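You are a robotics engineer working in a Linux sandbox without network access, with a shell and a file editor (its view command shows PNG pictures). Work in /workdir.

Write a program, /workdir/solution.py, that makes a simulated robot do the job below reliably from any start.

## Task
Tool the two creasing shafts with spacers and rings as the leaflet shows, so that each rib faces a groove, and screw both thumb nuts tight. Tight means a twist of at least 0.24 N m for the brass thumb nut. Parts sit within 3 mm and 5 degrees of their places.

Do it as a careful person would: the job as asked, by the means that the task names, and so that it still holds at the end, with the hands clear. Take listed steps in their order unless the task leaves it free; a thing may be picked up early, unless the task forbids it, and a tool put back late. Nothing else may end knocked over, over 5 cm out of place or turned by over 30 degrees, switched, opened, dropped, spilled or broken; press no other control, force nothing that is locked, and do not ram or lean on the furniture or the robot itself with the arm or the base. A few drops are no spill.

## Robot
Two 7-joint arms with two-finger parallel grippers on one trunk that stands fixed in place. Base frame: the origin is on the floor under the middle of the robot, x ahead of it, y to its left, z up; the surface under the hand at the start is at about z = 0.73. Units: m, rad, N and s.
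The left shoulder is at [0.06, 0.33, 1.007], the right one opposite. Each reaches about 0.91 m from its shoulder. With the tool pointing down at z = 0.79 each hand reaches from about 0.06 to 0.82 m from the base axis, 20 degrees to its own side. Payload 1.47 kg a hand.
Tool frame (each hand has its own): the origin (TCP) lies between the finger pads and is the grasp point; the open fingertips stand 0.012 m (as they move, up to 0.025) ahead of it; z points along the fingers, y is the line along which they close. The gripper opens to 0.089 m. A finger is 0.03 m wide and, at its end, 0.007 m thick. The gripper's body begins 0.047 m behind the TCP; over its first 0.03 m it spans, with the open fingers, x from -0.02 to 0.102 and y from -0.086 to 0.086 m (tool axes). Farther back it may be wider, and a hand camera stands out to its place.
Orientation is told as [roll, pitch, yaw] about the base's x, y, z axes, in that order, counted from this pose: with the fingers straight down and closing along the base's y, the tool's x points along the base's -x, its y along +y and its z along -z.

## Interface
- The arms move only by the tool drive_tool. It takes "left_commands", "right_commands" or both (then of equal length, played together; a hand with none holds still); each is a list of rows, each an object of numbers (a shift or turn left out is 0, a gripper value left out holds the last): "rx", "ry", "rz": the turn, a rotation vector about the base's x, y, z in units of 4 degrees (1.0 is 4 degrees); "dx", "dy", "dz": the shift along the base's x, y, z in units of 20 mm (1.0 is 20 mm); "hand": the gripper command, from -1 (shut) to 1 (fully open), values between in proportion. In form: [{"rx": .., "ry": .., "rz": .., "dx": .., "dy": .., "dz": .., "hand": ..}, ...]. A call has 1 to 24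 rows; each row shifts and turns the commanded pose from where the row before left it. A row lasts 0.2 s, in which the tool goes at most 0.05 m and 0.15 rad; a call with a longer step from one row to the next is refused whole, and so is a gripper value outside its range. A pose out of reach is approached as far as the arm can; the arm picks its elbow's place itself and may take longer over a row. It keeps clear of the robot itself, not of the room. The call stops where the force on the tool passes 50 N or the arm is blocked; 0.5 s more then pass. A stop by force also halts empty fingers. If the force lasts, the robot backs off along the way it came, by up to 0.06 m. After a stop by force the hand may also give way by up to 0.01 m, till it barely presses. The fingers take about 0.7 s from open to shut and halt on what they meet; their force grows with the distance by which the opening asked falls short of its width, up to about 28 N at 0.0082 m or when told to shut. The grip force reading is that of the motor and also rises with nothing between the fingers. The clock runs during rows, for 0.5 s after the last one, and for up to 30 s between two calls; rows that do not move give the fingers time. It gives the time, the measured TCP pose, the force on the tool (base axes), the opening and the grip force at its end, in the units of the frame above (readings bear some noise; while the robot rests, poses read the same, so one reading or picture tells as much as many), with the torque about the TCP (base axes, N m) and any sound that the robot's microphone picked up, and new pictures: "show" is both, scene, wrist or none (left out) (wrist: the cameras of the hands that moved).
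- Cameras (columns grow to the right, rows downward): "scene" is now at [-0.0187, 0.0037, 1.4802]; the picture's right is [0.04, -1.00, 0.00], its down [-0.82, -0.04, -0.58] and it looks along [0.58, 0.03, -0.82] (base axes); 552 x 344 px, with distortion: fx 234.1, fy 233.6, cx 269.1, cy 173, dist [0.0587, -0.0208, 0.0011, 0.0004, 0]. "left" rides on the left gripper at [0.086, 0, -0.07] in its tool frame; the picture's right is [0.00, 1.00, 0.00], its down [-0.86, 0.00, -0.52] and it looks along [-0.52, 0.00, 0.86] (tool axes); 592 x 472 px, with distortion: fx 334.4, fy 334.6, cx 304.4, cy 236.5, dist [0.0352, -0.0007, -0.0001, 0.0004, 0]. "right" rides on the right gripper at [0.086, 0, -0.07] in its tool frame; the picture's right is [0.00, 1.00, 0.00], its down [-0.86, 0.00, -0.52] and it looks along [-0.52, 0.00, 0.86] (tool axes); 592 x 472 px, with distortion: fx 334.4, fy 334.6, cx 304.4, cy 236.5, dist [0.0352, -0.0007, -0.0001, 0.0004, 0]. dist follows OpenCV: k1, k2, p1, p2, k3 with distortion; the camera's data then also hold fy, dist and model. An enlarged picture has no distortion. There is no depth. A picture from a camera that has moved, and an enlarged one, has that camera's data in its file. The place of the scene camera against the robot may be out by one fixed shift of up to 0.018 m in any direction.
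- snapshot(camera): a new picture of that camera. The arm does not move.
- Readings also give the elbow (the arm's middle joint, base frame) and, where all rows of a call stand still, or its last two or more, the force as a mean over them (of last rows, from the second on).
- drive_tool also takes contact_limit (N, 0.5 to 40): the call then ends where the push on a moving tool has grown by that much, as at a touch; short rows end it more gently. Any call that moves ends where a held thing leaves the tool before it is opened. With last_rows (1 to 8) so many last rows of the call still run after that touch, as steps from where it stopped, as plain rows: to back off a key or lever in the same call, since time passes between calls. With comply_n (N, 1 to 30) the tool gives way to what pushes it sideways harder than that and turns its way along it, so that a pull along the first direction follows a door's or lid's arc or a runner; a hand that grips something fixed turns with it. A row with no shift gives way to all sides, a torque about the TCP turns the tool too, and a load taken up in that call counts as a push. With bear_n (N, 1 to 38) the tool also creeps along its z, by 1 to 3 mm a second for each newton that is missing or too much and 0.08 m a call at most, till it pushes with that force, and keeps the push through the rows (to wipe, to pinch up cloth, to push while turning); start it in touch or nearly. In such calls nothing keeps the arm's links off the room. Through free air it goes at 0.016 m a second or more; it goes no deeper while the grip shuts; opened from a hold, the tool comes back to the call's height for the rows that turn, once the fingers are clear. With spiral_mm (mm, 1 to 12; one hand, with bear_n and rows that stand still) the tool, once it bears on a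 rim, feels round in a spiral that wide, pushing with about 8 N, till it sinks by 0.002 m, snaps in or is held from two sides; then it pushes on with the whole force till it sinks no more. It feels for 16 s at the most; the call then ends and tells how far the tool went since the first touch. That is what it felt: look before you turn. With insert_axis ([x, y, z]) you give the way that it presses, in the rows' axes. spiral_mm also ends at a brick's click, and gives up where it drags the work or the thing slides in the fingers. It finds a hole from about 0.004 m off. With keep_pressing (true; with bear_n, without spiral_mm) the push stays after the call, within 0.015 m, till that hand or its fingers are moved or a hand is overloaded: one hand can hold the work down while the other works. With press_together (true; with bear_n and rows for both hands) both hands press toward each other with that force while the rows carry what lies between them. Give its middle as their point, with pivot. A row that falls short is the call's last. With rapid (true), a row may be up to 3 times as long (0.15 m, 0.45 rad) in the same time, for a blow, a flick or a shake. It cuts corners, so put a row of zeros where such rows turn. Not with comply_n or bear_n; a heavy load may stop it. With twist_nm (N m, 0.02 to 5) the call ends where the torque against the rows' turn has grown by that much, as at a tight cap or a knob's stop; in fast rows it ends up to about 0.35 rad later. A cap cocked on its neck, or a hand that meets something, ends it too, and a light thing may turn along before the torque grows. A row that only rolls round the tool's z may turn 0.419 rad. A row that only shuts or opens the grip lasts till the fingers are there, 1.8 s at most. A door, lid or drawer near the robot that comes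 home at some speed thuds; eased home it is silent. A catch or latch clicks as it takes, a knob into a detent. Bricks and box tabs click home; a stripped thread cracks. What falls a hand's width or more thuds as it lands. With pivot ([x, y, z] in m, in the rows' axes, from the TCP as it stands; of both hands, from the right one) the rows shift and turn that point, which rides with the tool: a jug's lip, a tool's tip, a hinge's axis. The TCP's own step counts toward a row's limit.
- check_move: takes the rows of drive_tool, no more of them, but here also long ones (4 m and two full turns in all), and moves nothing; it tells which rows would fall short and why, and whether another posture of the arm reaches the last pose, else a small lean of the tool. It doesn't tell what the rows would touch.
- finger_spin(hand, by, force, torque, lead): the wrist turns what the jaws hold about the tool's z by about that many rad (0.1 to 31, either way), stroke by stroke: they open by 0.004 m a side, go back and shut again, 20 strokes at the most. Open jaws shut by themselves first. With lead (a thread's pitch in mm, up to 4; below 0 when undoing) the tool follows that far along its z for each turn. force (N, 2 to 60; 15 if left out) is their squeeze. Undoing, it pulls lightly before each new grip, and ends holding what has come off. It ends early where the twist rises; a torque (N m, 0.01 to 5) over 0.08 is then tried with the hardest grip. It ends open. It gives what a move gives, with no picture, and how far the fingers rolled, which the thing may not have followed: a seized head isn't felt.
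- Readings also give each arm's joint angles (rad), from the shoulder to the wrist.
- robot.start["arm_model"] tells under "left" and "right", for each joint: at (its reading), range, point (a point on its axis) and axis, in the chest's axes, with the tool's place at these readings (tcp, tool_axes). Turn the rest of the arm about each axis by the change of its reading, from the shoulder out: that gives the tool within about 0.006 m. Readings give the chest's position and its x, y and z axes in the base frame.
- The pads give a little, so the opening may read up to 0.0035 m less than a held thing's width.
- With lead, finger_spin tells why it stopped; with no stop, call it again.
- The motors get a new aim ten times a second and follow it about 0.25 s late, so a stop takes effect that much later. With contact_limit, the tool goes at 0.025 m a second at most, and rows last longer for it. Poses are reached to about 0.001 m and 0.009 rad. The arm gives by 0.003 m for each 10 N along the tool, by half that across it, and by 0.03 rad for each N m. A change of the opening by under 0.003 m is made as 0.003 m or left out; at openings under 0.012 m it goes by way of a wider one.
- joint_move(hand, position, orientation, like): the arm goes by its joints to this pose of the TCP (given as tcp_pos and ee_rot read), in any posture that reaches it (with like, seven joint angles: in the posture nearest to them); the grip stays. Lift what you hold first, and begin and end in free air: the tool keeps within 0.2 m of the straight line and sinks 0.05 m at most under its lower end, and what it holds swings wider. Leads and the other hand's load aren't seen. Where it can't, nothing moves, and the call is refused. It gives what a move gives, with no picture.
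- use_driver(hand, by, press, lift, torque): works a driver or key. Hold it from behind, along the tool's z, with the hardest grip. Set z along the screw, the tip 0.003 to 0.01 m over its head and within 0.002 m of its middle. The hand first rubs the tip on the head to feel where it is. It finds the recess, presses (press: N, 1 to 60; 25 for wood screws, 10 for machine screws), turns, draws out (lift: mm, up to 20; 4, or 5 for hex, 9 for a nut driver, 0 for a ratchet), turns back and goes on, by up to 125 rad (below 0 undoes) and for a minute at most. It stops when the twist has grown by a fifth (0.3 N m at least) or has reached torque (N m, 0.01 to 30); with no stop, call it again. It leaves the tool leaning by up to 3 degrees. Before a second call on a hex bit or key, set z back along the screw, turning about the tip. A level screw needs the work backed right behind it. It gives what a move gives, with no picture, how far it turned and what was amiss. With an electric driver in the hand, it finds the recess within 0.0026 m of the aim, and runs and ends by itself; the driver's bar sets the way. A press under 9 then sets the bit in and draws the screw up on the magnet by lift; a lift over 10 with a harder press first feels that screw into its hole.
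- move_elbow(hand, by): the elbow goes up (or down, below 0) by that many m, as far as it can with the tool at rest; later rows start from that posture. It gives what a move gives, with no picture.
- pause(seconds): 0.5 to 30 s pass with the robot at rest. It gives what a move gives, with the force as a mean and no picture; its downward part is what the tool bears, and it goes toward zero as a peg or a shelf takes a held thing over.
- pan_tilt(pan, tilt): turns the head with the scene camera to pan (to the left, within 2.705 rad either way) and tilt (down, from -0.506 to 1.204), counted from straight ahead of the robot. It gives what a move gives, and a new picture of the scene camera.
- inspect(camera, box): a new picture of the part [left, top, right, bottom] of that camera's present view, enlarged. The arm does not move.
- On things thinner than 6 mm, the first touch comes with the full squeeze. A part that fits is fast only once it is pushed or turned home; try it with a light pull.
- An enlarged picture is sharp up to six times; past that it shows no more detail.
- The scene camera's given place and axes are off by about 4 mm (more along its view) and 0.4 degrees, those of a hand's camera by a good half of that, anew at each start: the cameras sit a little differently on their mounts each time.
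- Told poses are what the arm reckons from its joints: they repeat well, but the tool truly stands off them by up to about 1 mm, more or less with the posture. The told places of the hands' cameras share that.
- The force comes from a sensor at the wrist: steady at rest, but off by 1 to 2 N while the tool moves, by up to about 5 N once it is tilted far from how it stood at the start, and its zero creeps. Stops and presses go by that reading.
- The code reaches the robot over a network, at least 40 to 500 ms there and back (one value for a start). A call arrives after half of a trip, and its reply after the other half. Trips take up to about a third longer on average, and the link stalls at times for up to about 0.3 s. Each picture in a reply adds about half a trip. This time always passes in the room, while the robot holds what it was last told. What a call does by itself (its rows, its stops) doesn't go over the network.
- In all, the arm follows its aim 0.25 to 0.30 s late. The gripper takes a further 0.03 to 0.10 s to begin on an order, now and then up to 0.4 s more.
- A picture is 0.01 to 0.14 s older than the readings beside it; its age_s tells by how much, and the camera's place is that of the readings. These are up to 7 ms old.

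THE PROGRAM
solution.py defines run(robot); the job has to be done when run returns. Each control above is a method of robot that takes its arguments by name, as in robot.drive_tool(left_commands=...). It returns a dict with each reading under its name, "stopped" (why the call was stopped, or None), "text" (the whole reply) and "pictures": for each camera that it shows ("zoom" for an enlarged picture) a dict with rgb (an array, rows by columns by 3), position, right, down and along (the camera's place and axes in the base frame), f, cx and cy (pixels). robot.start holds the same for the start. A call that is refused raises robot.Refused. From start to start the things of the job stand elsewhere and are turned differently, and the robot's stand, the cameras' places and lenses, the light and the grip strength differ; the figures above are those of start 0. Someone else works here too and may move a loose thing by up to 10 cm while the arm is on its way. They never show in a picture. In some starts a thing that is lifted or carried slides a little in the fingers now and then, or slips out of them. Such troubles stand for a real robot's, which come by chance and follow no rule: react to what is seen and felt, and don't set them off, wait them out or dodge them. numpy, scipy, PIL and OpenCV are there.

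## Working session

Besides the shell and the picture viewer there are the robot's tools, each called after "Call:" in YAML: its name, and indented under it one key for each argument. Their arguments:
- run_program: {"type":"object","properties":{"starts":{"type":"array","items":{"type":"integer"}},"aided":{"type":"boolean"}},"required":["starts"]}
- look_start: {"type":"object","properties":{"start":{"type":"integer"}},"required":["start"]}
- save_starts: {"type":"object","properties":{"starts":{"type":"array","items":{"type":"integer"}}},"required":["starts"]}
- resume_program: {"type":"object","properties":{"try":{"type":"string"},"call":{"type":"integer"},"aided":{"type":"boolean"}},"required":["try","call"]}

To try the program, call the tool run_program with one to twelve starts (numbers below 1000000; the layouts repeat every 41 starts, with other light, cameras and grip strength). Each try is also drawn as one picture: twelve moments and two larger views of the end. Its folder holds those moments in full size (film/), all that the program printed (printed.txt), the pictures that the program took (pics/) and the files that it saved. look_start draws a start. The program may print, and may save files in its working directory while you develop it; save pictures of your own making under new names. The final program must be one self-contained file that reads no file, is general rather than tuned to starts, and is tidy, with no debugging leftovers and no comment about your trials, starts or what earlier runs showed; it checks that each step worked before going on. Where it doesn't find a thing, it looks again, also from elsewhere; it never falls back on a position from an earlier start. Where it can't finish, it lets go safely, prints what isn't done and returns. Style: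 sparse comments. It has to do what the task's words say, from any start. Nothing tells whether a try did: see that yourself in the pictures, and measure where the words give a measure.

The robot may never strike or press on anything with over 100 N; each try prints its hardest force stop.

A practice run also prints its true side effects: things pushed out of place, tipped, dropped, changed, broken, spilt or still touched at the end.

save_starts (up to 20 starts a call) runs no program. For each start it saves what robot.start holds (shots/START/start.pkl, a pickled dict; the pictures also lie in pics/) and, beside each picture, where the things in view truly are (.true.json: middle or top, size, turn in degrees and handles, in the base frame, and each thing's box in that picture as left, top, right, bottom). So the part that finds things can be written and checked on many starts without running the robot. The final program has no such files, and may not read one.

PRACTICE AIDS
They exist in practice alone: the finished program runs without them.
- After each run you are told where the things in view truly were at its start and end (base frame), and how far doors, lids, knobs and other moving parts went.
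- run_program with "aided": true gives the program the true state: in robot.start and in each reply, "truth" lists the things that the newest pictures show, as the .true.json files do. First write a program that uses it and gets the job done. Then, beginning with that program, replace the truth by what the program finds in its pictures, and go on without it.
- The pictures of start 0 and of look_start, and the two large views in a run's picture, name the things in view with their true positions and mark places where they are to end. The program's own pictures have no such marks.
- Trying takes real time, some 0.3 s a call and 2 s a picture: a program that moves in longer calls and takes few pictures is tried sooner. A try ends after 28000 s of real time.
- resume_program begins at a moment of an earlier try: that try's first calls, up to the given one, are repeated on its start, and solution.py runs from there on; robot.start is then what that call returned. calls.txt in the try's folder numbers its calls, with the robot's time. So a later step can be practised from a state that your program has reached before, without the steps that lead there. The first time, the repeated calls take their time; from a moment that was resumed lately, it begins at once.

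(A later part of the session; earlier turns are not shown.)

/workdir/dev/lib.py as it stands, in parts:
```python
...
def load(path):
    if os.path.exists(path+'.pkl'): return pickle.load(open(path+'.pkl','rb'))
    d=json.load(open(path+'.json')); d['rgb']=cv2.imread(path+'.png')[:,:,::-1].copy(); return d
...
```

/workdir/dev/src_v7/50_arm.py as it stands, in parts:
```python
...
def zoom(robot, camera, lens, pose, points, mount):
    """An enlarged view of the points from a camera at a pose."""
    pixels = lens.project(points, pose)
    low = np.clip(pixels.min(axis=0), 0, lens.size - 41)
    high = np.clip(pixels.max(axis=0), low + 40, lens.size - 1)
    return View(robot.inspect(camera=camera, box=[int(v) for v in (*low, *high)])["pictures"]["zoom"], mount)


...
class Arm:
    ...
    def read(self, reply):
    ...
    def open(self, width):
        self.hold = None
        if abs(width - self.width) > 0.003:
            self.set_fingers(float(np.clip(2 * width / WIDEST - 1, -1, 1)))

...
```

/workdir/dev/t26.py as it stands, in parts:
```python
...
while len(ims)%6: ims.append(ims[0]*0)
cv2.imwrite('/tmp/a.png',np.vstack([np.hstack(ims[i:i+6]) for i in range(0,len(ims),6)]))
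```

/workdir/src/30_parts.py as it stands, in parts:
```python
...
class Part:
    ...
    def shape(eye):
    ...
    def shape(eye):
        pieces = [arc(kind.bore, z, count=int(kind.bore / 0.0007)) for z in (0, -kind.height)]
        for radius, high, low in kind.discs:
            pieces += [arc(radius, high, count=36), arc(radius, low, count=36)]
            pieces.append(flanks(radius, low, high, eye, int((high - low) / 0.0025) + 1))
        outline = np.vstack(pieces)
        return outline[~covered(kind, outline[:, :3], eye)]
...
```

View /workdir/runs/039_start428/film.png

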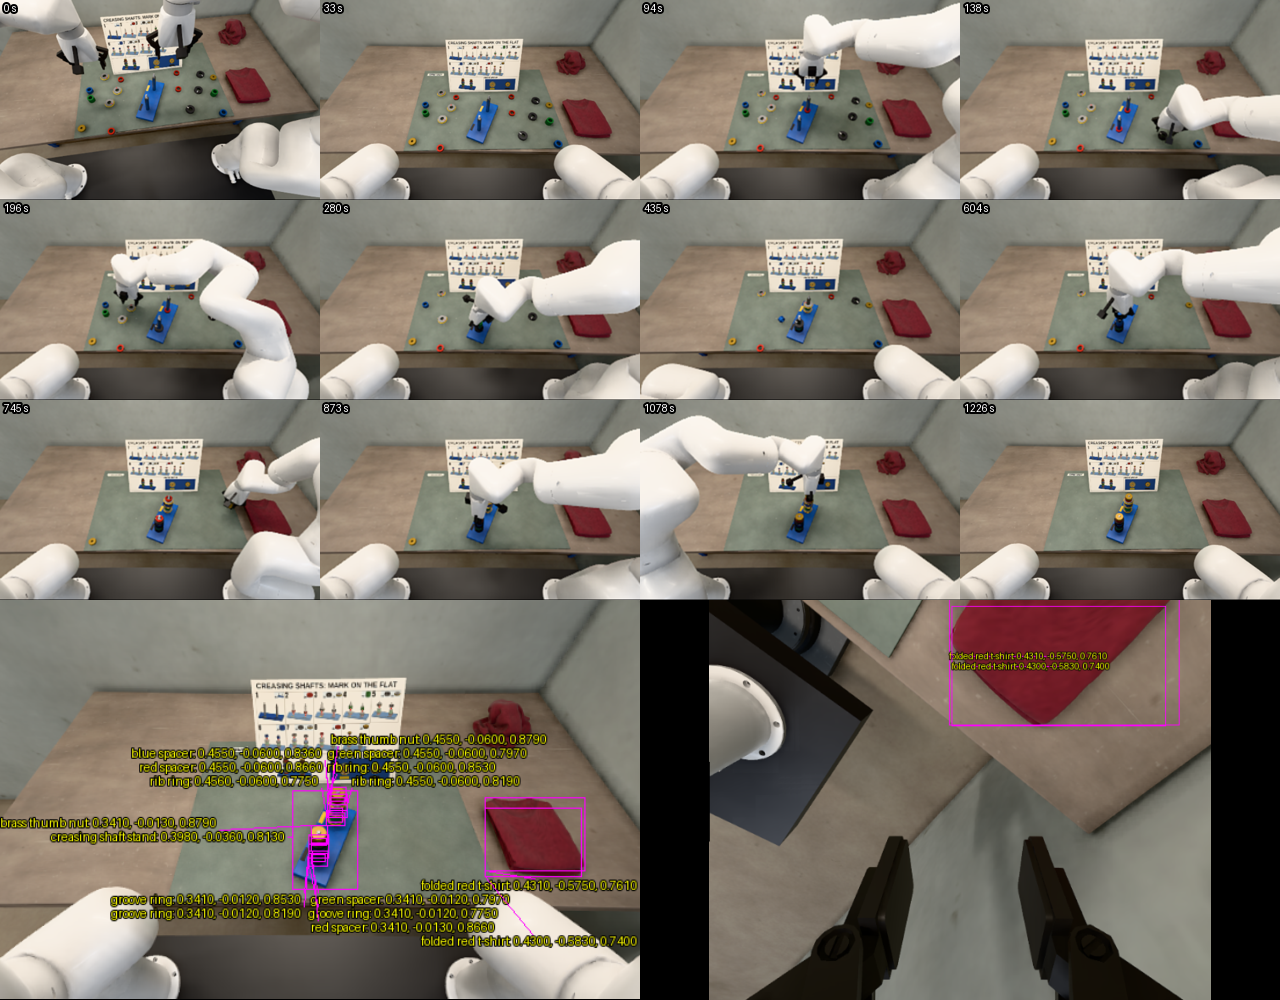

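```bash
cd /workdir; python3 - <<'E'
import glob,cv2,numpy as np
T=[]
for d in sorted(glob.glob('/workdir/runs/039_*')):
    a=cv2.imread(sorted(glob.glob(d+'/film/*.png'))[-1]); h,w=a.shape[:2]
    a=cv2.resize(a[int(.15*h):int(.85*h),int(.17*w):int(.83*w)],(330,220))
    zs=sorted(glob.glob(d+'/pics/*zoom.png'),key=lambda f:int(f.split('/')[-1].split('_')[0]))
    z=[cv2.resize(cv2.imread(f),(150,110)) for f in (zs[-3],zs[-1])]
    t=np.hstack([a,np.vstack(z)]); cv2.putText(t,d[-3:],(4,16),0,0.6,(0,255,255),2); T.append(t)
cv2.imwrite('/tmp/a.png',np.vstack([np.hstack(T[i:i+3]) for i in range(0,12,3)]))
E
ls runs/039_start422/pics | sed -n '20,24p'; cat runs/039_start422/pics/024_zoom.json | head -c 700
```

```text
019_scene.png
020_zoom.json
020_zoom.png
021_zoom.json
021_zoom.png
{"position": [-0.0159, -0.0001, 1.4834], "right": [-0.0008, -1.0, 0.0], "down": [-0.7949, 0.0006, -0.6068], "along": [0.6068, -0.0005, -0.7949], "f": 1283.4, "cx": 470.9, "cy": 328.2, "age_s": 0.022}
```

View /tmp/a.png

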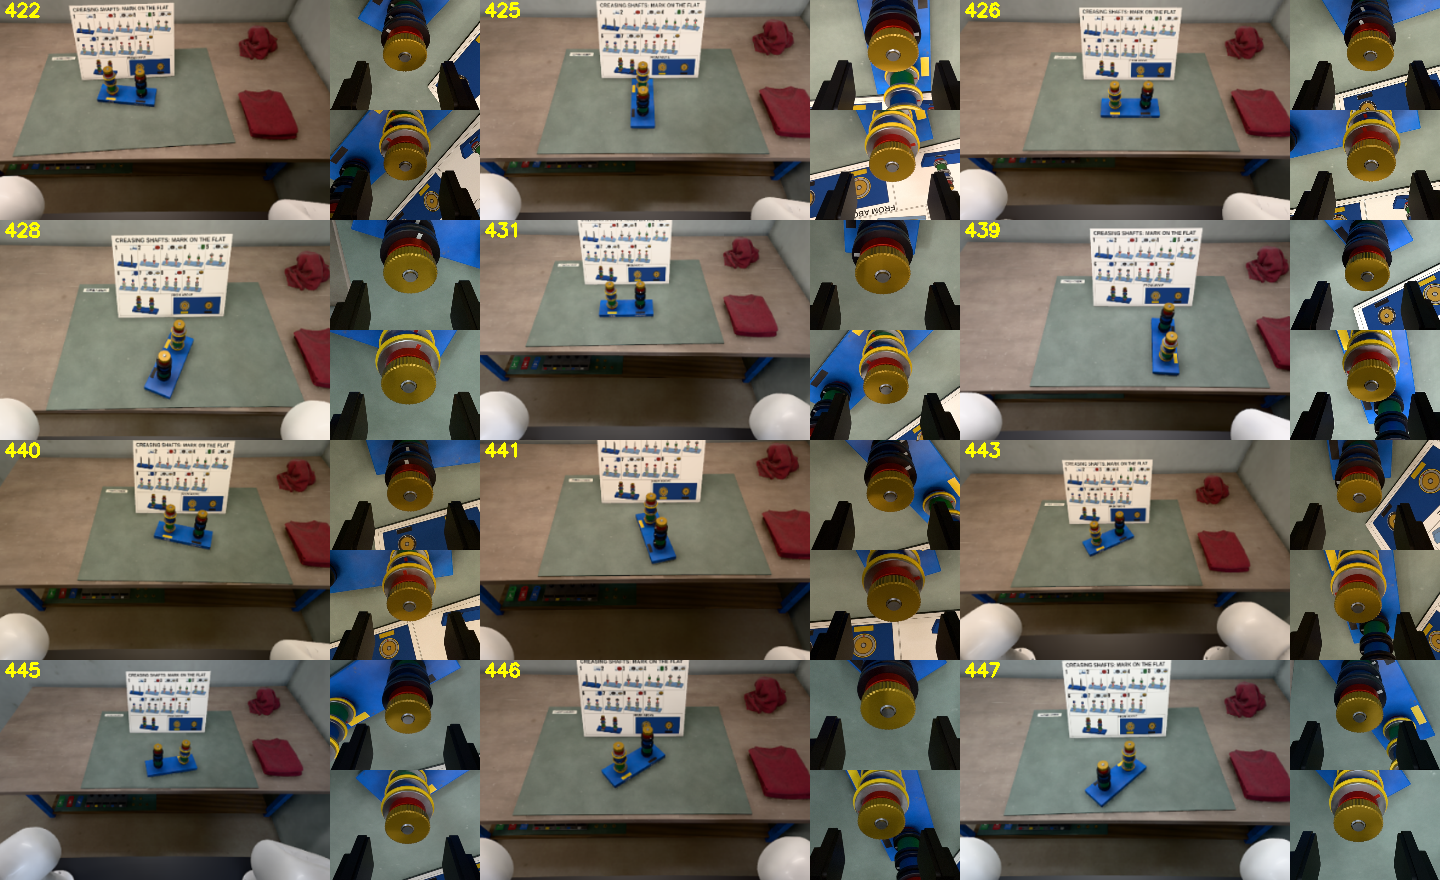

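```bash
cd /workdir; cat > dev/t29.py <<'E'
import glob,json,sys,cv2,numpy as np
ims=[]
for d in sorted(glob.glob(f'/workdir/runs/{sys.argv[1]}_*')):
    fs=sorted(glob.glob(d+'/pics/*zoom.json'),key=lambda f:int(f.split('/')[-1].split('_')[0]))
    J=[json.load(open(f)) for f in fs]
    out=[]
    for i in range(len(J)-1):
        a,b=np.array(J[i]['position']),np.array(J[i+1]['position'])
        if a[2]<0.93 and 0.98<b[2]<1.2 and np.linalg.norm((a-b)[:2])<0.03:
            out.append(round(J[i+1]['f']))
            t=np.hstack([cv2.resize(cv2.imread(fs[k][:-4]+'png'),(w,150)) for k,w in ((i,150),(i+1,190))])
            cv2.putText(t,f"{d[-3:]} f{out[-1]}",(4,16),0,0.55,(0,255,255),2); ims.append(t)
    try: L=open(d+'/log.txt').read(); extra=(L.count('LOST'),L.count('empty'))
    except OSError: extra=''
    print(d[-3:],out,extra)
while len(ims)%4: ims.append(ims[0]*0)
cv2.imwrite('/tmp/a.png',np.vstack([np.hstack(ims[i:i+4]) for i in range(0,len(ims),4)]))
E
python3 dev/t29.py 038; echo; python3 dev/t29.py 039
```

```text
328 [] (0, 0)
329 [458] (0, 1)
336 [372, 350, 347] (3, 0)
339 [] (0, 0)
342 [351] (1, 0)
348 [546] (0, 0)
350 [473, 349, 353] (3, 0)
351 [350, 376] (2, 0)
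352 [] (0, 0)
354 [350] (3, 0)
355 [364, 363] (2, 0)
367 [475] (0, 1)

422 [] 
425 [496] 
426 [352, 376] 
428 [] 
431 [] 
439 [] 
440 [] 
441 [] 
443 [] 
445 [392, 379] 
446 [479] 
447 [474, 393] 
```

View /tmp/a.png

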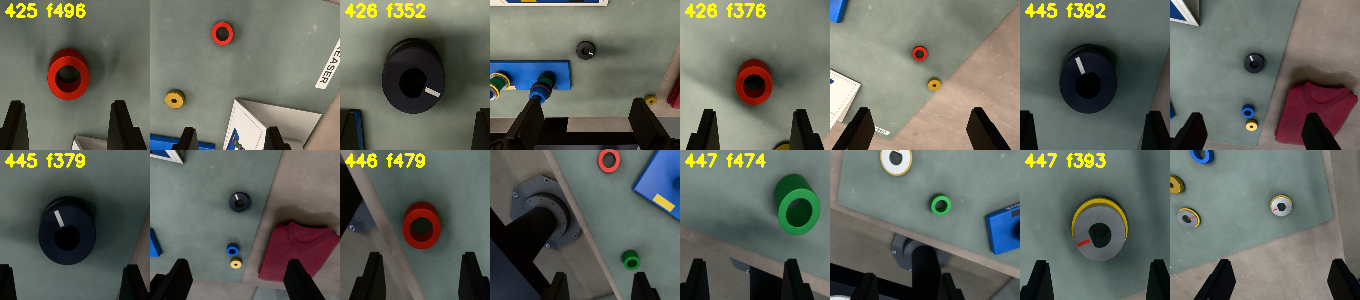

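```bash
cd /workdir; cat > dev/t30.py <<'E'
import glob,json,sys,cv2,numpy as np
ims=[]
for run in ('038','039'):
  for d in sorted(glob.glob(f'/workdir/runs/{run}_*')):
    fs=sorted(glob.glob(d+'/pics/*zoom.json'),key=lambda f:int(f.split('/')[-1].split('_')[0]))
    J=[json.load(open(f)) for f in fs]
    out=[]
    for i,j in enumerate(J):
        if 0.98<j['position'][2]<1.2 and j['f']<430:
            out.append(round(j['f']))
            if run=='039':
                t=cv2.resize(cv2.imread(fs[i][:-4]+'png'),(240,190)); cv2.putText(t,f"{d[-3:]} f{out[-1]}",(4,16),0,0.55,(0,255,255),2); ims.append(t)
    try: extra=open(d+'/log.txt').read().count('LOST')
    except OSError: extra=''
    print(d[-3:],out,extra)
while len(ims)%6: ims.append(ims[0]*0)
cv2.imwrite('/tmp/a.png',np.vstack([np.hstack(ims[i:i+6]) for i in range(0,len(ims),6)]))
E
python3 dev/t30.py
```

```text
328 [] 0
329 [] 0
336 [372, 350, 347] 3
339 [] 0
342 [351, 344] 1
348 [426] 0
350 [349, 353, 348] 3
351 [413, 350, 376] 2
352 [] 0
354 [375, 350, 351] 3
355 [364, 363] 2
367 [415, 426, 415, 418] 0
422 [398] 
425 [] 
426 [352, 376] 
428 [371, 352, 373, 363] 
431 [429] 
439 [] 
440 [] 
441 [399] 
443 [] 
445 [418, 392, 379, 384, 369] 
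446 [] 
447 [352, 393] 
```

View /tmp/a.png

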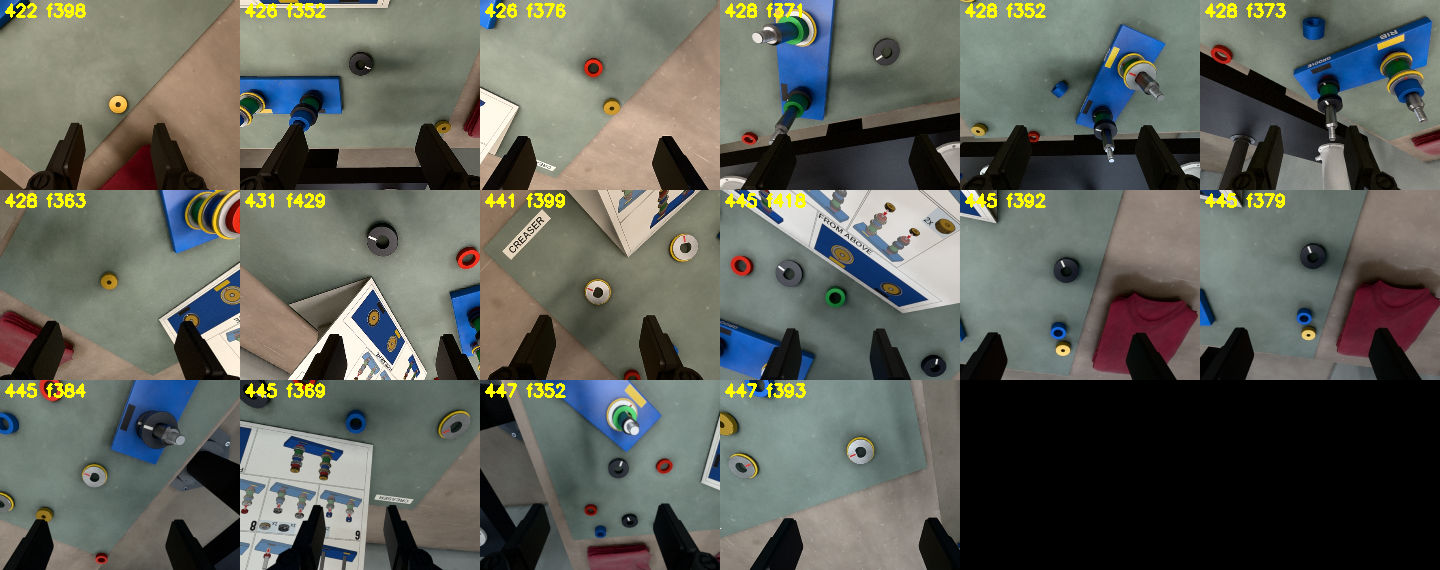

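```bash
cd /workdir; cmp solution.py dev/final_v7.py && echo same
```

```text
same
```

Call:
run_program:
  starts: [494,495,497,499,502,505,511,517,524,526,530,532]

```text
start 494: the program ran to its end; ended at 1225 s after 711 calls; force stops 0; side effects: none; picture: runs/040_start494/film.png
truly, at the start (base frame, m): creasing shaft stand middle [0.696, -0.097, 0.813], turned -89.0 degrees; red spacer middle [0.748, 0.152, 0.742], turned -34.0 degrees; rib ring middle [0.495, 0.058, 0.743], turned -138.0 degrees; green spacer middle [0.748, 0.081, 0.751], turned 48.0 degrees; rib ring middle [0.606, 0.136, 0.743], turned -90.0 degrees; blue spacer middle [0.503, 0.173, 0.746], turned -71.0 degrees; rib ring middle [0.699, 0.224, 0.743], turned 81.0 degrees; red spacer middle [0.536, 0.308, 0.74], turned 107.0 degrees; red spacer middle [0.7, -0.363, 0.742], turned -109.0 degrees; groove ring middle [0.748, -0.435, 0.743], turned 54.0 degrees; green spacer middle [0.534, -0.122, 0.751], turned 91.0 degrees; groove ring middle [0.744, -0.264, 0.743], turned 142.0 degrees; blue spacer middle [0.64, -0.457, 0.746], turned 14.0 degrees; groove ring middle [0.568, -0.269, 0.743], turned -95.0 degrees; red spacer middle [0.505, -0.032, 0.742], turned 8.0 degrees; brass thumb nut middle [0.468, 0.257, 0.744], turned -170.0 degrees
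truly, at the end (base frame, m): creasing shaft stand middle [0.696, -0.097, 0.813], turned -89.0 degrees; red spacer middle [0.696, -0.035, 0.866], turned -3.0 degrees; rib ring middle [0.696, -0.035, 0.775], turned -87.0 degrees; green spacer middle [0.697, -0.159, 0.797], turned 44.0 degrees; rib ring middle [0.696, -0.035, 0.819], turned -89.0 degrees; blue spacer middle [0.696, -0.035, 0.836], turned -159.0 degrees; rib ring middle [0.696, -0.035, 0.853], turned -89.0 degrees; red spacer middle [0.697, -0.159, 0.866], turned -93.0 degrees; red spacer middle [0.697, -0.159, 0.762], turned -114.0 degrees; groove ring middle [0.697, -0.159, 0.819], turned -90.0 degrees; green spacer middle [0.696, -0.035, 0.797], turned -17.0 degrees; groove ring middle [0.697, -0.159, 0.853], turned -91.0 degrees; blue spacer middle [0.697, -0.159, 0.836], turned 15.0 degrees; groove ring middle [0.697, -0.159, 0.775], turned -89.0 degrees; brass thumb nut middle [0.696, -0.035, 0.879], turned 137.0 degrees; brass thumb nut middle [0.697, -0.159, 0.879], turned -136.0 degrees
Both shafts are tooled and both nuts are tight.

start 495: the program ran to its end; ended at 1090 s after 605 calls; force stops 0; side effects: none; picture: runs/040_start495/film.png
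truly, at the start (base frame, m): creasing shaft stand middle [0.579, -0.098, 0.813], turned -90.0 degrees; red spacer middle [0.68, 0.237, 0.742], turned -173.0 degrees; rib ring middle [0.524, 0.075, 0.743], turned -176.0 degrees; green spacer middle [0.412, 0.245, 0.751], turned -143.0 degrees; rib ring middle [0.604, 0.08, 0.743], turned 80.0 degrees; blue spacer middle [0.62, 0.311, 0.743], turned -72.0 degrees; rib ring middle [0.707, 0.079, 0.743], turned -50.0 degrees; red spacer middle [0.472, 0.144, 0.742], turned 52.0 degrees; red spacer middle [0.496, -0.038, 0.742], turned -9.0 degrees; groove ring middle [0.444, -0.313, 0.743], turned 39.0 degrees; green spacer middle [0.429, -0.409, 0.751], turned 174.0 degrees; groove ring middle [0.72, -0.077, 0.743], turned 100.0 degrees; blue spacer middle [0.468, -0.465, 0.746], turned -94.0 degrees; groove ring middle [0.53, -0.319, 0.743], turned 30.0 degrees; red spacer middle [0.697, -0.291, 0.742], turned -144.0 degrees; brass thumb nut middle [0.489, 0.289, 0.744], turned -178.0 degrees
truly, at the end (base frame, m): creasing shaft stand middle [0.579, -0.098, 0.813], turned -90.0 degrees; red spacer middle [0.579, -0.036, 0.866], turned -169.0 degrees; rib ring middle [0.579, -0.036, 0.819], turned -87.0 degrees; green spacer middle [0.58, -0.16, 0.797], turned -144.0 degrees; rib ring middle [0.579, -0.036, 0.775], turned -89.0 degrees; rib ring middle [0.579, -0.036, 0.853], turned -89.0 degrees; groove ring middle [0.579, -0.16, 0.819], turned -90.0 degrees; green spacer middle [0.58, -0.036, 0.797], turned 174.0 degrees; groove ring middle [0.579, -0.16, 0.853], turned -90.0 degrees; blue spacer middle [0.579, -0.036, 0.836], turned -94.0 degrees; groove ring middle [0.579, -0.16, 0.775], turned -89.0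 degrees; red spacer middle [0.579, -0.16, 0.866], turned -147.0 degrees; brass thumb nut middle [0.579, -0.036, 0.88], turned -168.0 degrees; brass thumb nut middle [0.579, -0.16, 0.879], turned 37.0 degrees; folded red t-shirt middle [0.581, -0.625, 0.761], turned -89.0 degrees
Both shafts are tooled and both nuts are tight.

start 497: the program ran to its end; ended at 1227 s after 739 calls; force stops 0; side effects: none; picture: runs/040_start497/film.png
truly, at the start (base frame, m): creasing shaft stand middle [0.554, -0.044, 0.813], turned -173.0 degrees; red spacer middle [0.482, 0.176, 0.742], turned 129.0 degrees; rib ring middle [0.564, 0.155, 0.743], turned 145.0 degrees; green spacer middle [0.417, 0.153, 0.751], turned -89.0 degrees; rib ring middle [0.702, 0.209, 0.743], turned -126.0 degrees; blue spacer middle [0.408, 0.092, 0.746], turned 109.0 degrees; rib ring middle [0.701, 0.073, 0.743], turned -122.0 degrees; red spacer middle [0.646, 0.297, 0.742], turned -35.0 degrees; red spacer middle [0.702, -0.228, 0.742], turned -113.0 degrees; groove ring middle [0.673, -0.401, 0.743], turned -110.0 degrees; green spacer middle [0.74, -0.351, 0.751], turned 10.0 degrees; groove ring middle [0.471, -0.168, 0.743], turned 66.0 degrees; blue spacer middle [0.577, -0.484, 0.746], turned 114.0 degrees; groove ring middle [0.65, -0.323, 0.743], turned -72.0 degrees; red spacer middle [0.681, -0.161, 0.742], turned 172.0 degrees; brass thumb nut middle [0.427, 0.309, 0.742], turned 51.0 degrees
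truly, at the end (base frame, m): creasing shaft stand middle [0.554, -0.044, 0.813], turned -173.0 degrees; rib ring middle [0.615, -0.037, 0.775], turned -174.0 degrees; green spacer middle [0.615, -0.036, 0.797], turned -81.0 degrees; rib ring middle [0.615, -0.036, 0.819], turned -175.0 degrees; blue spacer middle [0.615, -0.036, 0.836], turned 64.0 degrees; rib ring middle [0.615, -0.036, 0.852], turned -174.0 degrees; red spacer middle [0.615, -0.036, 0.865], turned -69.0 degrees; red spacer middle [0.492, -0.052, 0.866], turned -113.0 degrees; groove ring middle [0.492, -0.052, 0.853], turned -172.0 degrees; green spacer middle [0.492, -0.052, 0.797], turned 55.0 degrees; groove ring middle [0.492, -0.052, 0.775], turned -173.0 degrees; blue spacer middle [0.493, -0.052, 0.836], turned 112.0 degrees; groove ring middle [0.492, -0.052, 0.819], turned -174.0 degrees; brass thumb nut middle [0.615, -0.036, 0.879], turned 161.0 degrees; brass thumb nut middle [0.492, -0.052, 0.879], turned -153.0 degrees; folded red t-shirt middle [0.581, -0.625, 0.761], turned -89.0 degrees
Both shafts are tooled and both nuts are tight.

start 499: the program ran to its end; ended at 1180 s after 670 calls; force stops 0; side effects: none; picture: runs/040_start499/film.png
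truly, at the start (base frame, m): creasing shaft stand middle [0.642, -0.05, 0.813], turned -90.0 degrees; red spacer middle [0.567, 0.224, 0.742], turned 47.0 degrees; rib ring middle [0.71, 0.295, 0.743], turned 162.0 degrees; green spacer middle [0.548, 0.359, 0.749], turned 99.0 degrees; rib ring middle [0.759, 0.075, 0.743], turned 25.0 degrees; blue spacer middle [0.579, 0.291, 0.746], turned 18.0 degrees; rib ring middle [0.554, 0.132, 0.743], turned -67.0 degrees; red spacer middle [0.5, 0.275, 0.742], turned -165.0 degrees; red spacer middle [0.56, 0.049, 0.742], turned -89.0 degrees; groove ring middle [0.652, -0.254, 0.743], turned -83.0 degrees; green spacer middle [0.734, -0.375, 0.751], turned 151.0 degrees; groove ring middle [0.48, -0.247, 0.743], turned 179.0 degrees; blue spacer middle [0.627, -0.39, 0.746], turned -90.0 degrees; groove ring middle [0.556, -0.069, 0.743], turned 14.0 degrees; red spacer middle [0.6, -0.316, 0.742], turned -101.0 degrees; brass thumb nut middle [0.791, 0.196, 0.744], turned 178.0 degrees
truly, at the end (base frame, m): creasing shaft stand middle [0.642, -0.05, 0.813], turned -90.0 degrees; red spacer middle [0.642, 0.012, 0.866], turned 44.0 degrees; rib ring middle [0.642, 0.012, 0.819], turned -91.0 degrees; green spacer middle [0.642, -0.112, 0.797], turned -105.0 degrees; rib ring middle [0.642, 0.012, 0.853], turned -88.0 degrees; blue spacer middle [0.642, 0.012, 0.836], turned 55.0 degrees; rib ring middle [0.642, 0.012, 0.775], turned -90.0 degrees; red spacer middle [0.642, -0.112, 0.866], turned -92.0 degrees; groove ring middle [0.642, -0.112, 0.819], turned -92.0 degrees; green spacer middle [0.642, 0.012, 0.797], turned 150.0 degrees; groove ring middle [0.642, -0.112, 0.853], turned -91.0 degrees; blue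 spacer middle [0.642, -0.112, 0.836], turned -93.0 degrees; groove ring middle [0.642, -0.113, 0.775], turned -89.0 degrees; red spacer middle [0.642, -0.112, 0.762], turned -97.0 degrees; brass thumb nut middle [0.642, 0.012, 0.879], turned 138.0 degrees; brass thumb nut middle [0.642, -0.112, 0.879], turned -134.0 degrees
Both shafts are tooled and both nuts are tight.

start 502: the program ran to its end; ended at 1373 s after 738 calls; force stops 0; side effects: none; picture: runs/040_start502/film.png
truly, at the start (base frame, m): creasing shaft stand middle [0.435, -0.088, 0.813], turned 170.0 degrees; red spacer middle [0.301, 0.357, 0.741], turned 169.0 degrees; rib ring middle [0.398, 0.114, 0.743], turned 85.0 degrees; green spacer middle [0.498, 0.139, 0.751], turned -151.0 degrees; rib ring middle [0.57, 0.144, 0.743], turned -17.0 degrees; blue spacer middle [0.556, 0.315, 0.746], turned -127.0 degrees; rib ring middle [0.326, 0.154, 0.743], turned -80.0 degrees; red spacer middle [0.395, 0.237, 0.742], turned -4.0 degrees; red spacer middle [0.506, -0.282, 0.742], turned -175.0 degrees; groove ring middle [0.37, -0.312, 0.743], turned 169.0 degrees; green spacer middle [0.444, -0.315, 0.751], turned -139.0 degrees; groove ring middle [0.573, -0.306, 0.743], turned -121.0 degrees; blue spacer middle [0.334, -0.422, 0.746], turned 74.0 degrees; groove ring middle [0.287, -0.329, 0.743], turned -29.0 degrees; red spacer middle [0.503, -0.351, 0.742], turned 178.0 degrees; brass thumb nut middle [0.412, 0.327, 0.744], turned -109.0 degrees
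truly, at the end (base frame, m): creasing shaft stand middle [0.435, -0.088, 0.813], turned 170.0 degrees; red spacer middle [0.374, -0.077, 0.866], turned 120.0 degrees; rib ring middle [0.496, -0.099, 0.819], turned 170.0 degrees; green spacer middle [0.374, -0.077, 0.797], turned -151.0 degrees; rib ring middle [0.496, -0.1, 0.853], turned 170.0 degrees; rib ring middle [0.496, -0.1, 0.775], turned 170.0 degrees; groove ring middle [0.373, -0.077, 0.775], turned 169.0 degrees; green spacer middle [0.495, -0.1, 0.797], turned -143.0 degrees; groove ring middle [0.374, -0.077, 0.819], turned 169.0 degrees; blue spacer middle [0.495, -0.099, 0.836], turned 76.0 degrees; groove ring middle [0.374, -0.077, 0.853], turned -10.0 degrees; red spacer middle [0.496, -0.099, 0.866], turned 168.0 degrees; brass thumb nut middle [0.374, -0.077, 0.88], turned -103.0 degrees; brass thumb nut middle [0.496, -0.099, 0.879], turned 171.0 degrees; folded red t-shirt middle [0.431, -0.575, 0.761], turned -89.0 degrees; folded red t-shirt middle [0.43, -0.583, 0.74], turned -91.0 degrees
Both shafts are tooled and both nuts are tight.

start 505: the program ran to its end; ended at 1345 s after 681 calls; force stops 0; side effects: none; picture: runs/040_start505/film.png
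truly, at the start (base frame, m): creasing shaft stand middle [0.502, -0.022, 0.813], turned 151.0 degrees; red spacer middle [0.511, 0.203, 0.742], turned -29.0 degrees; rib ring middle [0.425, 0.128, 0.743], turned -133.0 degrees; green spacer middle [0.48, 0.268, 0.751], turned -117.0 degrees; rib ring middle [0.548, 0.303, 0.743], turned 11.0 degrees; blue spacer middle [0.654, 0.24, 0.746], turned 4.0 degrees; rib ring middle [0.358, 0.36, 0.741], turned -106.0 degrees; red spacer middle [0.616, 0.126, 0.742], turned -21.0 degrees; red spacer middle [0.478, -0.301, 0.742], turned -15.0 degrees; groove ring middle [0.54, -0.249, 0.743], turned -169.0 degrees; green spacer middle [0.415, -0.271, 0.751], turned 163.0 degrees; groove ring middle [0.553, -0.356, 0.743], turned 120.0 degrees; blue spacer middle [0.437, -0.407, 0.746], turned 48.0 degrees; groove ring middle [0.623, -0.171, 0.743], turned -1.0 degrees; red spacer middle [0.351, -0.162, 0.742], turned 79.0 degrees; brass thumb nut middle [0.382, 0.278, 0.744], turned 104.0 degrees
truly, at the end (base frame, m): creasing shaft stand middle [0.502, -0.022, 0.813], turned 151.0 degrees; red spacer middle [0.556, -0.053, 0.866], turned -25.0 degrees; rib ring middle [0.556, -0.053, 0.775], turned 150.0 degrees; green spacer middle [0.448, 0.007, 0.797], turned -115.0 degrees; rib ring middle [0.556, -0.053, 0.819], turned 152.0 degrees; blue spacer middle [0.556, -0.053, 0.836], turned -2.0 degrees; rib ring middle [0.556, -0.053, 0.853], turned 152.0 degrees; red spacer middle [0.448, 0.008, 0.866], turned -17.0 degrees; groove ring middle [0.448, 0.009, 0.819], turned 153.0 degrees; green spacer middle [0.556, -0.052, 0.797], turned 152.0 degrees; groove ring middle [0.448, 0.008, 0.775], turned 150.0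 degrees; blue spacer middle [0.448, 0.008, 0.836], turned 47.0 degrees; groove ring middle [0.448, 0.008, 0.853], turned 150.0 degrees; brass thumb nut middle [0.448, 0.008, 0.879], turned 79.0 degrees; brass thumb nut middle [0.556, -0.053, 0.879], turned 25.0 degrees; folded red t-shirt middle [0.481, -0.575, 0.761], turned -89.0 degrees
Both shafts are tooled and both nuts are tight.

start 511: the program ran to its end; ended at 1389 s after 714 calls; force stops 0; side effects: none; picture: runs/040_start511/film.png
truly, at the start (base frame, m): creasing shaft stand middle [0.594, 0.051, 0.813], turned -90.0 degrees; red spacer middle [0.563, 0.46, 0.74], turned -161.0 degrees; rib ring middle [0.433, 0.273, 0.743], turned 4.0 degrees; green spacer middle [0.7, 0.365, 0.751], turned -109.0 degrees; rib ring middle [0.706, 0.194, 0.743], turned -150.0 degrees; blue spacer middle [0.635, 0.454, 0.745], turned -80.0 degrees; rib ring middle [0.434, 0.394, 0.743], turned -71.0 degrees; red spacer middle [0.518, 0.312, 0.742], turned -152.0 degrees; red spacer middle [0.461, -0.057, 0.742], turned 173.0 degrees; groove ring middle [0.72, -0.219, 0.743], turned 155.0 degrees; green spacer middle [0.448, -0.209, 0.751], turned -179.0 degrees; groove ring middle [0.424, 0.008, 0.743], turned -137.0 degrees; blue spacer middle [0.692, -0.306, 0.746], turned -158.0 degrees; groove ring middle [0.604, -0.194, 0.743], turned 118.0 degrees; red spacer middle [0.694, 0.055, 0.742], turned -17.0 degrees; brass thumb nut middle [0.5, 0.456, 0.742], turned -73.0 degrees
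truly, at the end (base frame, m): creasing shaft stand middle [0.595, 0.051, 0.813], turned -90.0 degrees; red spacer middle [0.595, -0.011, 0.866], turned -3.0 degrees; rib ring middle [0.594, 0.113, 0.775], turned -89.0 degrees; green spacer middle [0.595, 0.113, 0.797], turned -111.0 degrees; rib ring middle [0.594, 0.113, 0.853], turned -89.0 degrees; rib ring middle [0.594, 0.113, 0.819], turned -89.0 degrees; red spacer middle [0.595, -0.011, 0.762], turned -158.0 degrees; red spacer middle [0.595, 0.113, 0.762], turned 175.0 degrees; groove ring middle [0.595, -0.011, 0.853], turned -90.0 degrees; green spacer middle [0.595, -0.011, 0.797], turned -180.0 degrees; groove ring middle [0.595, -0.011, 0.775], turned -90.0 degrees; blue spacer middle [0.594, 0.113, 0.836], turned -158.0 degrees; groove ring middle [0.595, -0.011, 0.819], turned -91.0 degrees; red spacer middle [0.594, 0.113, 0.866], turned -12.0 degrees; brass thumb nut middle [0.594, 0.113, 0.879], turned 82.0 degrees; brass thumb nut middle [0.595, -0.011, 0.879], turned 134.0 degrees
Both shafts are tooled and both nuts are tight.

start 517: the program ran to its end; ended at 1236 s after 661 calls; force stops 0; side effects: none; picture: runs/040_start517/film.png
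truly, at the start (base frame, m): creasing shaft stand middle [0.592, -0.05, 0.813], turned -90.0 degrees; red spacer middle [0.709, 0.267, 0.742], turned 11.0 degrees; rib ring middle [0.559, 0.267, 0.743], turned -62.0 degrees; green spacer middle [0.428, 0.334, 0.751], turned -161.0 degrees; rib ring middle [0.563, 0.185, 0.743], turned 3.0 degrees; blue spacer middle [0.435, 0.198, 0.746], turned -18.0 degrees; rib ring middle [0.642, 0.354, 0.742], turned -62.0 degrees; red spacer middle [0.649, 0.256, 0.742], turned 5.0 degrees; red spacer middle [0.486, -0.039, 0.742], turned 73.0 degrees; groove ring middle [0.667, -0.371, 0.743], turned 102.0 degrees; green spacer middle [0.741, -0.368, 0.751], turned -143.0 degrees; groove ring middle [0.417, -0.167, 0.743], turned -63.0 degrees; blue spacer middle [0.408, -0.302, 0.746], turned -81.0 degrees; groove ring middle [0.478, -0.098, 0.743], turned 91.0 degrees; red spacer middle [0.562, -0.383, 0.742], turned 14.0 degrees; brass thumb nut middle [0.71, 0.205, 0.744], turned -47.0 degrees
truly, at the end (base frame, m): creasing shaft stand middle [0.592, -0.05, 0.813], turned -90.0 degrees; red spacer middle [0.592, -0.112, 0.866], turned 87.0 degrees; rib ring middle [0.592, 0.012, 0.819], turned -89.0 degrees; green spacer middle [0.592, 0.012, 0.797], turned -160.0 degrees; rib ring middle [0.592, 0.012, 0.775], turned -89.0 degrees; blue spacer middle [0.592, 0.012, 0.836], turned -19.0 degrees; rib ring middle [0.592, 0.012, 0.853], turned -89.0 degrees; red spacer middle [0.592, 0.012, 0.866], turned 6.0 degrees; red spacer middle [0.593, 0.012, 0.762], turned 76.0 degrees; groove ring middle [0.592, -0.112, 0.853], turned -92.0 degrees; green spacer middle [0.592, -0.112, 0.797], turned -149.0 degrees;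 groove ring middle [0.592, -0.112, 0.819], turned -91.0 degrees; blue spacer middle [0.592, -0.112, 0.836], turned -83.0 degrees; groove ring middle [0.592, -0.112, 0.775], turned -89.0 degrees; brass thumb nut middle [0.592, 0.012, 0.88], turned -38.0 degrees; brass thumb nut middle [0.592, -0.112, 0.879], turned -89.0 degrees
Both shafts are tooled and both nuts are tight.

start 524: the program ran to its end; ended at 1162 s after 646 calls; force stops 0; side effects: none; picture: runs/040_start524/film.png
truly, at the start (base frame, m): creasing shaft stand middle [0.542, -0.05, 0.813], turned -90.0 degrees; red spacer middle [0.622, 0.314, 0.742], turned -38.0 degrees; rib ring middle [0.407, 0.101, 0.743], turned 78.0 degrees; green spacer middle [0.401, 0.325, 0.751], turned -10.0 degrees; rib ring middle [0.658, 0.117, 0.743], turned -149.0 degrees; blue spacer middle [0.557, 0.359, 0.744], turned 23.0 degrees; rib ring middle [0.523, 0.265, 0.743], turned 92.0 degrees; red spacer middle [0.384, 0.213, 0.742], turned 78.0 degrees; red spacer middle [0.438, -0.36, 0.742], turned -153.0 degrees; groove ring middle [0.534, -0.358, 0.743], turned 91.0 degrees; green spacer middle [0.369, -0.183, 0.751], turned -137.0 degrees; groove ring middle [0.657, -0.14, 0.743], turned 105.0 degrees; blue spacer middle [0.613, -0.395, 0.746], turned 105.0 degrees; groove ring middle [0.64, -0.035, 0.743], turned -133.0 degrees; red spacer middle [0.437, -0.009, 0.742], turned -12.0 degrees; brass thumb nut middle [0.475, 0.204, 0.744], turned 165.0 degrees
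truly, at the end (base frame, m): creasing shaft stand middle [0.542, -0.05, 0.813], turned -90.0 degrees; red spacer middle [0.542, 0.012, 0.866], turned -46.0 degrees; rib ring middle [0.542, 0.012, 0.775], turned -89.0 degrees; green spacer middle [0.542, -0.112, 0.797], turned -18.0 degrees; rib ring middle [0.542, 0.012, 0.853], turned -88.0 degrees; blue spacer middle [0.541, -0.112, 0.836], turned 167.0 degrees; rib ring middle [0.542, 0.012, 0.819], turned -89.0 degrees; red spacer middle [0.542, -0.112, 0.866], turned -160.0 degrees; groove ring middle [0.542, -0.112, 0.775], turned -88.0 degrees; green spacer middle [0.542, 0.012, 0.797], turned -131.0 degrees; groove ring middle [0.542, -0.111, 0.853], turned -91.0 degrees; blue spacer middle [0.542, 0.012, 0.836], turned 113.0 degrees; groove ring middle [0.542, -0.111, 0.819], turned -90.0 degrees; brass thumb nut middle [0.542, -0.112, 0.879], turned 158.0 degrees; brass thumb nut middle [0.542, 0.012, 0.88], turned 44.0 degrees; folded red t-shirt middle [0.531, -0.575, 0.761], turned -89.0 degrees
Both shafts are tooled and both nuts are tight.

start 526: the program ran to its end; ended at 1187 s after 684 calls; force stops 0; side effects: none; picture: runs/040_start526/film.png
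truly, at the start (base frame, m): creasing shaft stand middle [0.494, 0.156, 0.813], turned -97.0 degrees; red spacer middle [0.586, 0.366, 0.742], turned -109.0 degrees; rib ring middle [0.388, 0.289, 0.743], turned -41.0 degrees; green spacer middle [0.466, 0.391, 0.751], turned 33.0 degrees; rib ring middle [0.702, 0.372, 0.743], turned -97.0 degrees; blue spacer middle [0.407, 0.509, 0.744], turned -14.0 degrees; rib ring middle [0.563, 0.485, 0.743], turned 23.0 degrees; red spacer middle [0.391, 0.443, 0.742], turned 149.0 degrees; red spacer middle [0.621, 0.001, 0.742], turned -107.0 degrees; groove ring middle [0.673, -0.205, 0.743], turned -88.0 degrees; green spacer middle [0.509, -0.24, 0.751], turned 94.0 degrees; groove ring middle [0.393, -0.192, 0.743], turned 71.0 degrees; blue spacer middle [0.621, -0.269, 0.746], turned 102.0 degrees; groove ring middle [0.531, -0.111, 0.743], turned 70.0 degrees; red spacer middle [0.372, 0.063, 0.742], turned 169.0 degrees; brass thumb nut middle [0.372, 0.372, 0.744], turned -179.0 degrees
truly, at the end (base frame, m): creasing shaft stand middle [0.494, 0.156, 0.813], turned -97.0 degrees; red spacer middle [0.486, 0.094, 0.762], turned -110.0 degrees; rib ring middle [0.501, 0.217, 0.775], turned -96.0 degrees; green spacer middle [0.502, 0.217, 0.797], turned 25.0 degrees; rib ring middle [0.502, 0.218, 0.819], turned -97.0 degrees; blue spacer middle [0.486, 0.094, 0.836], turned 111.0 degrees; rib ring middle [0.502, 0.218, 0.853], turned -97.0 degrees; red spacer middle [0.486, 0.094, 0.866], turned 146.0 degrees; red spacer middle [0.502, 0.217, 0.866], turned -114.0 degrees; groove ring middle [0.486, 0.094, 0.819], turned -98.0 degrees; green spacer middle [0.486, 0.094, 0.797], turned 95.0 degrees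; groove ring middle [0.486, 0.095, 0.853], turned -99.0 degrees; blue spacer middle [0.502, 0.217, 0.836], turned 112.0 degrees; groove ring middle [0.486, 0.095, 0.775], turned -100.0 degrees; red spacer middle [0.502, 0.217, 0.762], turned 169.0 degrees; brass thumb nut middle [0.486, 0.094, 0.88], turned -169.0 degrees
Both shafts are tooled and both nuts are tight.

start 530: the program ran to its end; ended at 1061 s after 635 calls; force stops 0; side effects: none; picture: runs/040_start530/film.png
truly, at the start (base frame, m): creasing shaft stand middle [0.536, -0.102, 0.813], turned -89.0 degrees; red spacer middle [0.44, 0.291, 0.742], turned 75.0 degrees; rib ring middle [0.411, 0.032, 0.743], turned -87.0 degrees; green spacer middle [0.629, 0.112, 0.751], turned 102.0 degrees; rib ring middle [0.506, 0.073, 0.743], turned 32.0 degrees; blue spacer middle [0.65, 0.225, 0.746], turned -146.0 degrees; rib ring middle [0.364, 0.142, 0.743], turned 157.0 degrees; red spacer middle [0.505, 0.272, 0.742], turned 153.0 degrees; red spacer middle [0.583, -0.331, 0.742], turned -89.0 degrees; groove ring middle [0.654, -0.422, 0.743], turned 76.0 degrees; green spacer middle [0.37, -0.321, 0.751], turned -25.0 degrees; groove ring middle [0.658, -0.087, 0.743], turned -19.0 degrees; blue spacer middle [0.446, -0.481, 0.746], turned 121.0 degrees; groove ring middle [0.366, -0.15, 0.743], turned 125.0 degrees; red spacer middle [0.627, -0.211, 0.742], turned 150.0 degrees; brass thumb nut middle [0.638, 0.033, 0.744], turned 104.0 degrees
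truly, at the end (base frame, m): creasing shaft stand middle [0.536, -0.101, 0.813], turned -90.0 degrees; red spacer middle [0.535, -0.039, 0.866], turned 73.0 degrees; rib ring middle [0.535, -0.039, 0.775], turned -90.0 degrees; green spacer middle [0.535, -0.039, 0.797], turned 92.0 degrees; rib ring middle [0.535, -0.039, 0.853], turned -88.0 degrees; blue spacer middle [0.536, -0.163, 0.836], turned -148.0 degrees; rib ring middle [0.535, -0.039, 0.819], turned -91.0 degrees; red spacer middle [0.535, -0.04, 0.762], turned -76.0 degrees; groove ring middle [0.536, -0.163, 0.819], turned -91.0 degrees; green spacer middle [0.536, -0.164, 0.797], turned -23.0 degrees; groove ring middle [0.536, -0.163, 0.853], turned -90.0 degrees; blue spacer middle [0.535, -0.039, 0.836], turned 119.0 degrees; groove ring middle [0.536, -0.163, 0.775], turned -92.0 degrees; red spacer middle [0.536, -0.163, 0.866], turned 154.0 degrees; brass thumb nut middle [0.535, -0.039, 0.879], turned 78.0 degrees; brass thumb nut middle [0.536, -0.163, 0.88], turned 65.0 degrees
Both shafts are tooled and both nuts are tight.

start 532: the program ran to its end; ended at 1196 s after 643 calls; force stops 0; side effects: none; picture: runs/040_start532/film.png
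truly, at the start (base frame, m): creasing shaft stand middle [0.402, -0.034, 0.813], turned 130.0 degrees; red spacer middle [0.427, 0.182, 0.742], turned 128.0 degrees; rib ring middle [0.562, 0.113, 0.743], turned -64.0 degrees; green spacer middle [0.511, 0.265, 0.751], turned 21.0 degrees; rib ring middle [0.49, 0.188, 0.743], turned 176.0 degrees; blue spacer middle [0.427, 0.123, 0.746], turned -175.0 degrees; rib ring middle [0.442, 0.358, 0.743], turned 56.0 degrees; red spacer middle [0.579, 0.234, 0.742], turned 175.0 degrees; red spacer middle [0.484, -0.24, 0.742], turned 114.0 degrees; groove ring middle [0.592, -0.322, 0.743], turned 170.0 degrees; green spacer middle [0.266, -0.2, 0.751], turned 114.0 degrees; groove ring middle [0.347, -0.248, 0.743], turned -35.0 degrees; blue spacer middle [0.462, -0.394, 0.746], turned -105.0 degrees; groove ring middle [0.467, -0.304, 0.743], turned 91.0 degrees; red spacer middle [0.551, 0.026, 0.742], turned 141.0 degrees; brass thumb nut middle [0.321, 0.292, 0.744], turned -54.0 degrees
truly, at the end (base frame, m): creasing shaft stand middle [0.401, -0.034, 0.813], turned 130.0 degrees; red spacer middle [0.441, -0.082, 0.866], turned 127.0 degrees; rib ring middle [0.441, -0.082, 0.819], turned 131.0 degrees; green spacer middle [0.362, 0.014, 0.797], turned 28.0 degrees; rib ring middle [0.44, -0.081, 0.775], turned 130.0 degrees; blue spacer middle [0.44, -0.081, 0.836], turned -176.0 degrees; rib ring middle [0.441, -0.082, 0.853], turned 131.0 degrees; red spacer middle [0.361, 0.014, 0.866], turned 155.0 degrees; groove ring middle [0.361, 0.014, 0.853], turned 130.0 degrees; green spacer middle [0.441, -0.082, 0.797], turned 115.0 degrees; groove ring middle [0.362, 0.014, 0.775], turned 132.0 degrees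; blue spacer middle [0.361, 0.014, 0.836], turned 111.0 degrees; groove ring middle [0.361, 0.014, 0.819], turned 128.0 degrees; brass thumb nut middle [0.361, 0.014, 0.879], turned -66.0 degrees; brass thumb nut middle [0.441, -0.082, 0.88], turned 174.0 degrees; folded red t-shirt middle [0.431, -0.575, 0.761], turned -89.0 degrees
Both shafts are tooled and both nuts are tight.
```

```bash
cd /workdir; cmp solution.py dev/final_v7.py && echo same; cat runs/040_start502/printed.txt; python3 - <<'E'
import glob,json,cv2,numpy as np
d='/workdir/runs/040_start502'
fs=sorted(glob.glob(d+'/pics/*zoom.json'),key=lambda f:int(f.split('/')[-1].split('_')[0]))
J=[json.load(open(f)) for f in fs]
print(len(fs))
ims=[]
for f,j in zip(fs,J):
    if j['position'][2]>1.4: continue
    t=cv2.resize(cv2.imread(f[:-4]+'png'),(132,105)); cv2.putText(t,f.split('/')[-1][:3],(2,12),0,0.45,(0,255,255),1); ims.append(t)
while len(ims)%12: ims.append(ims[0]*0)
cv2.imwrite('/tmp/a.png',np.vstack([np.hstack(ims[i:i+12]) for i in range(0,len(ims),12)]))
E
```

```text
same
Both shafts are tooled and both nuts are tight.
103
```

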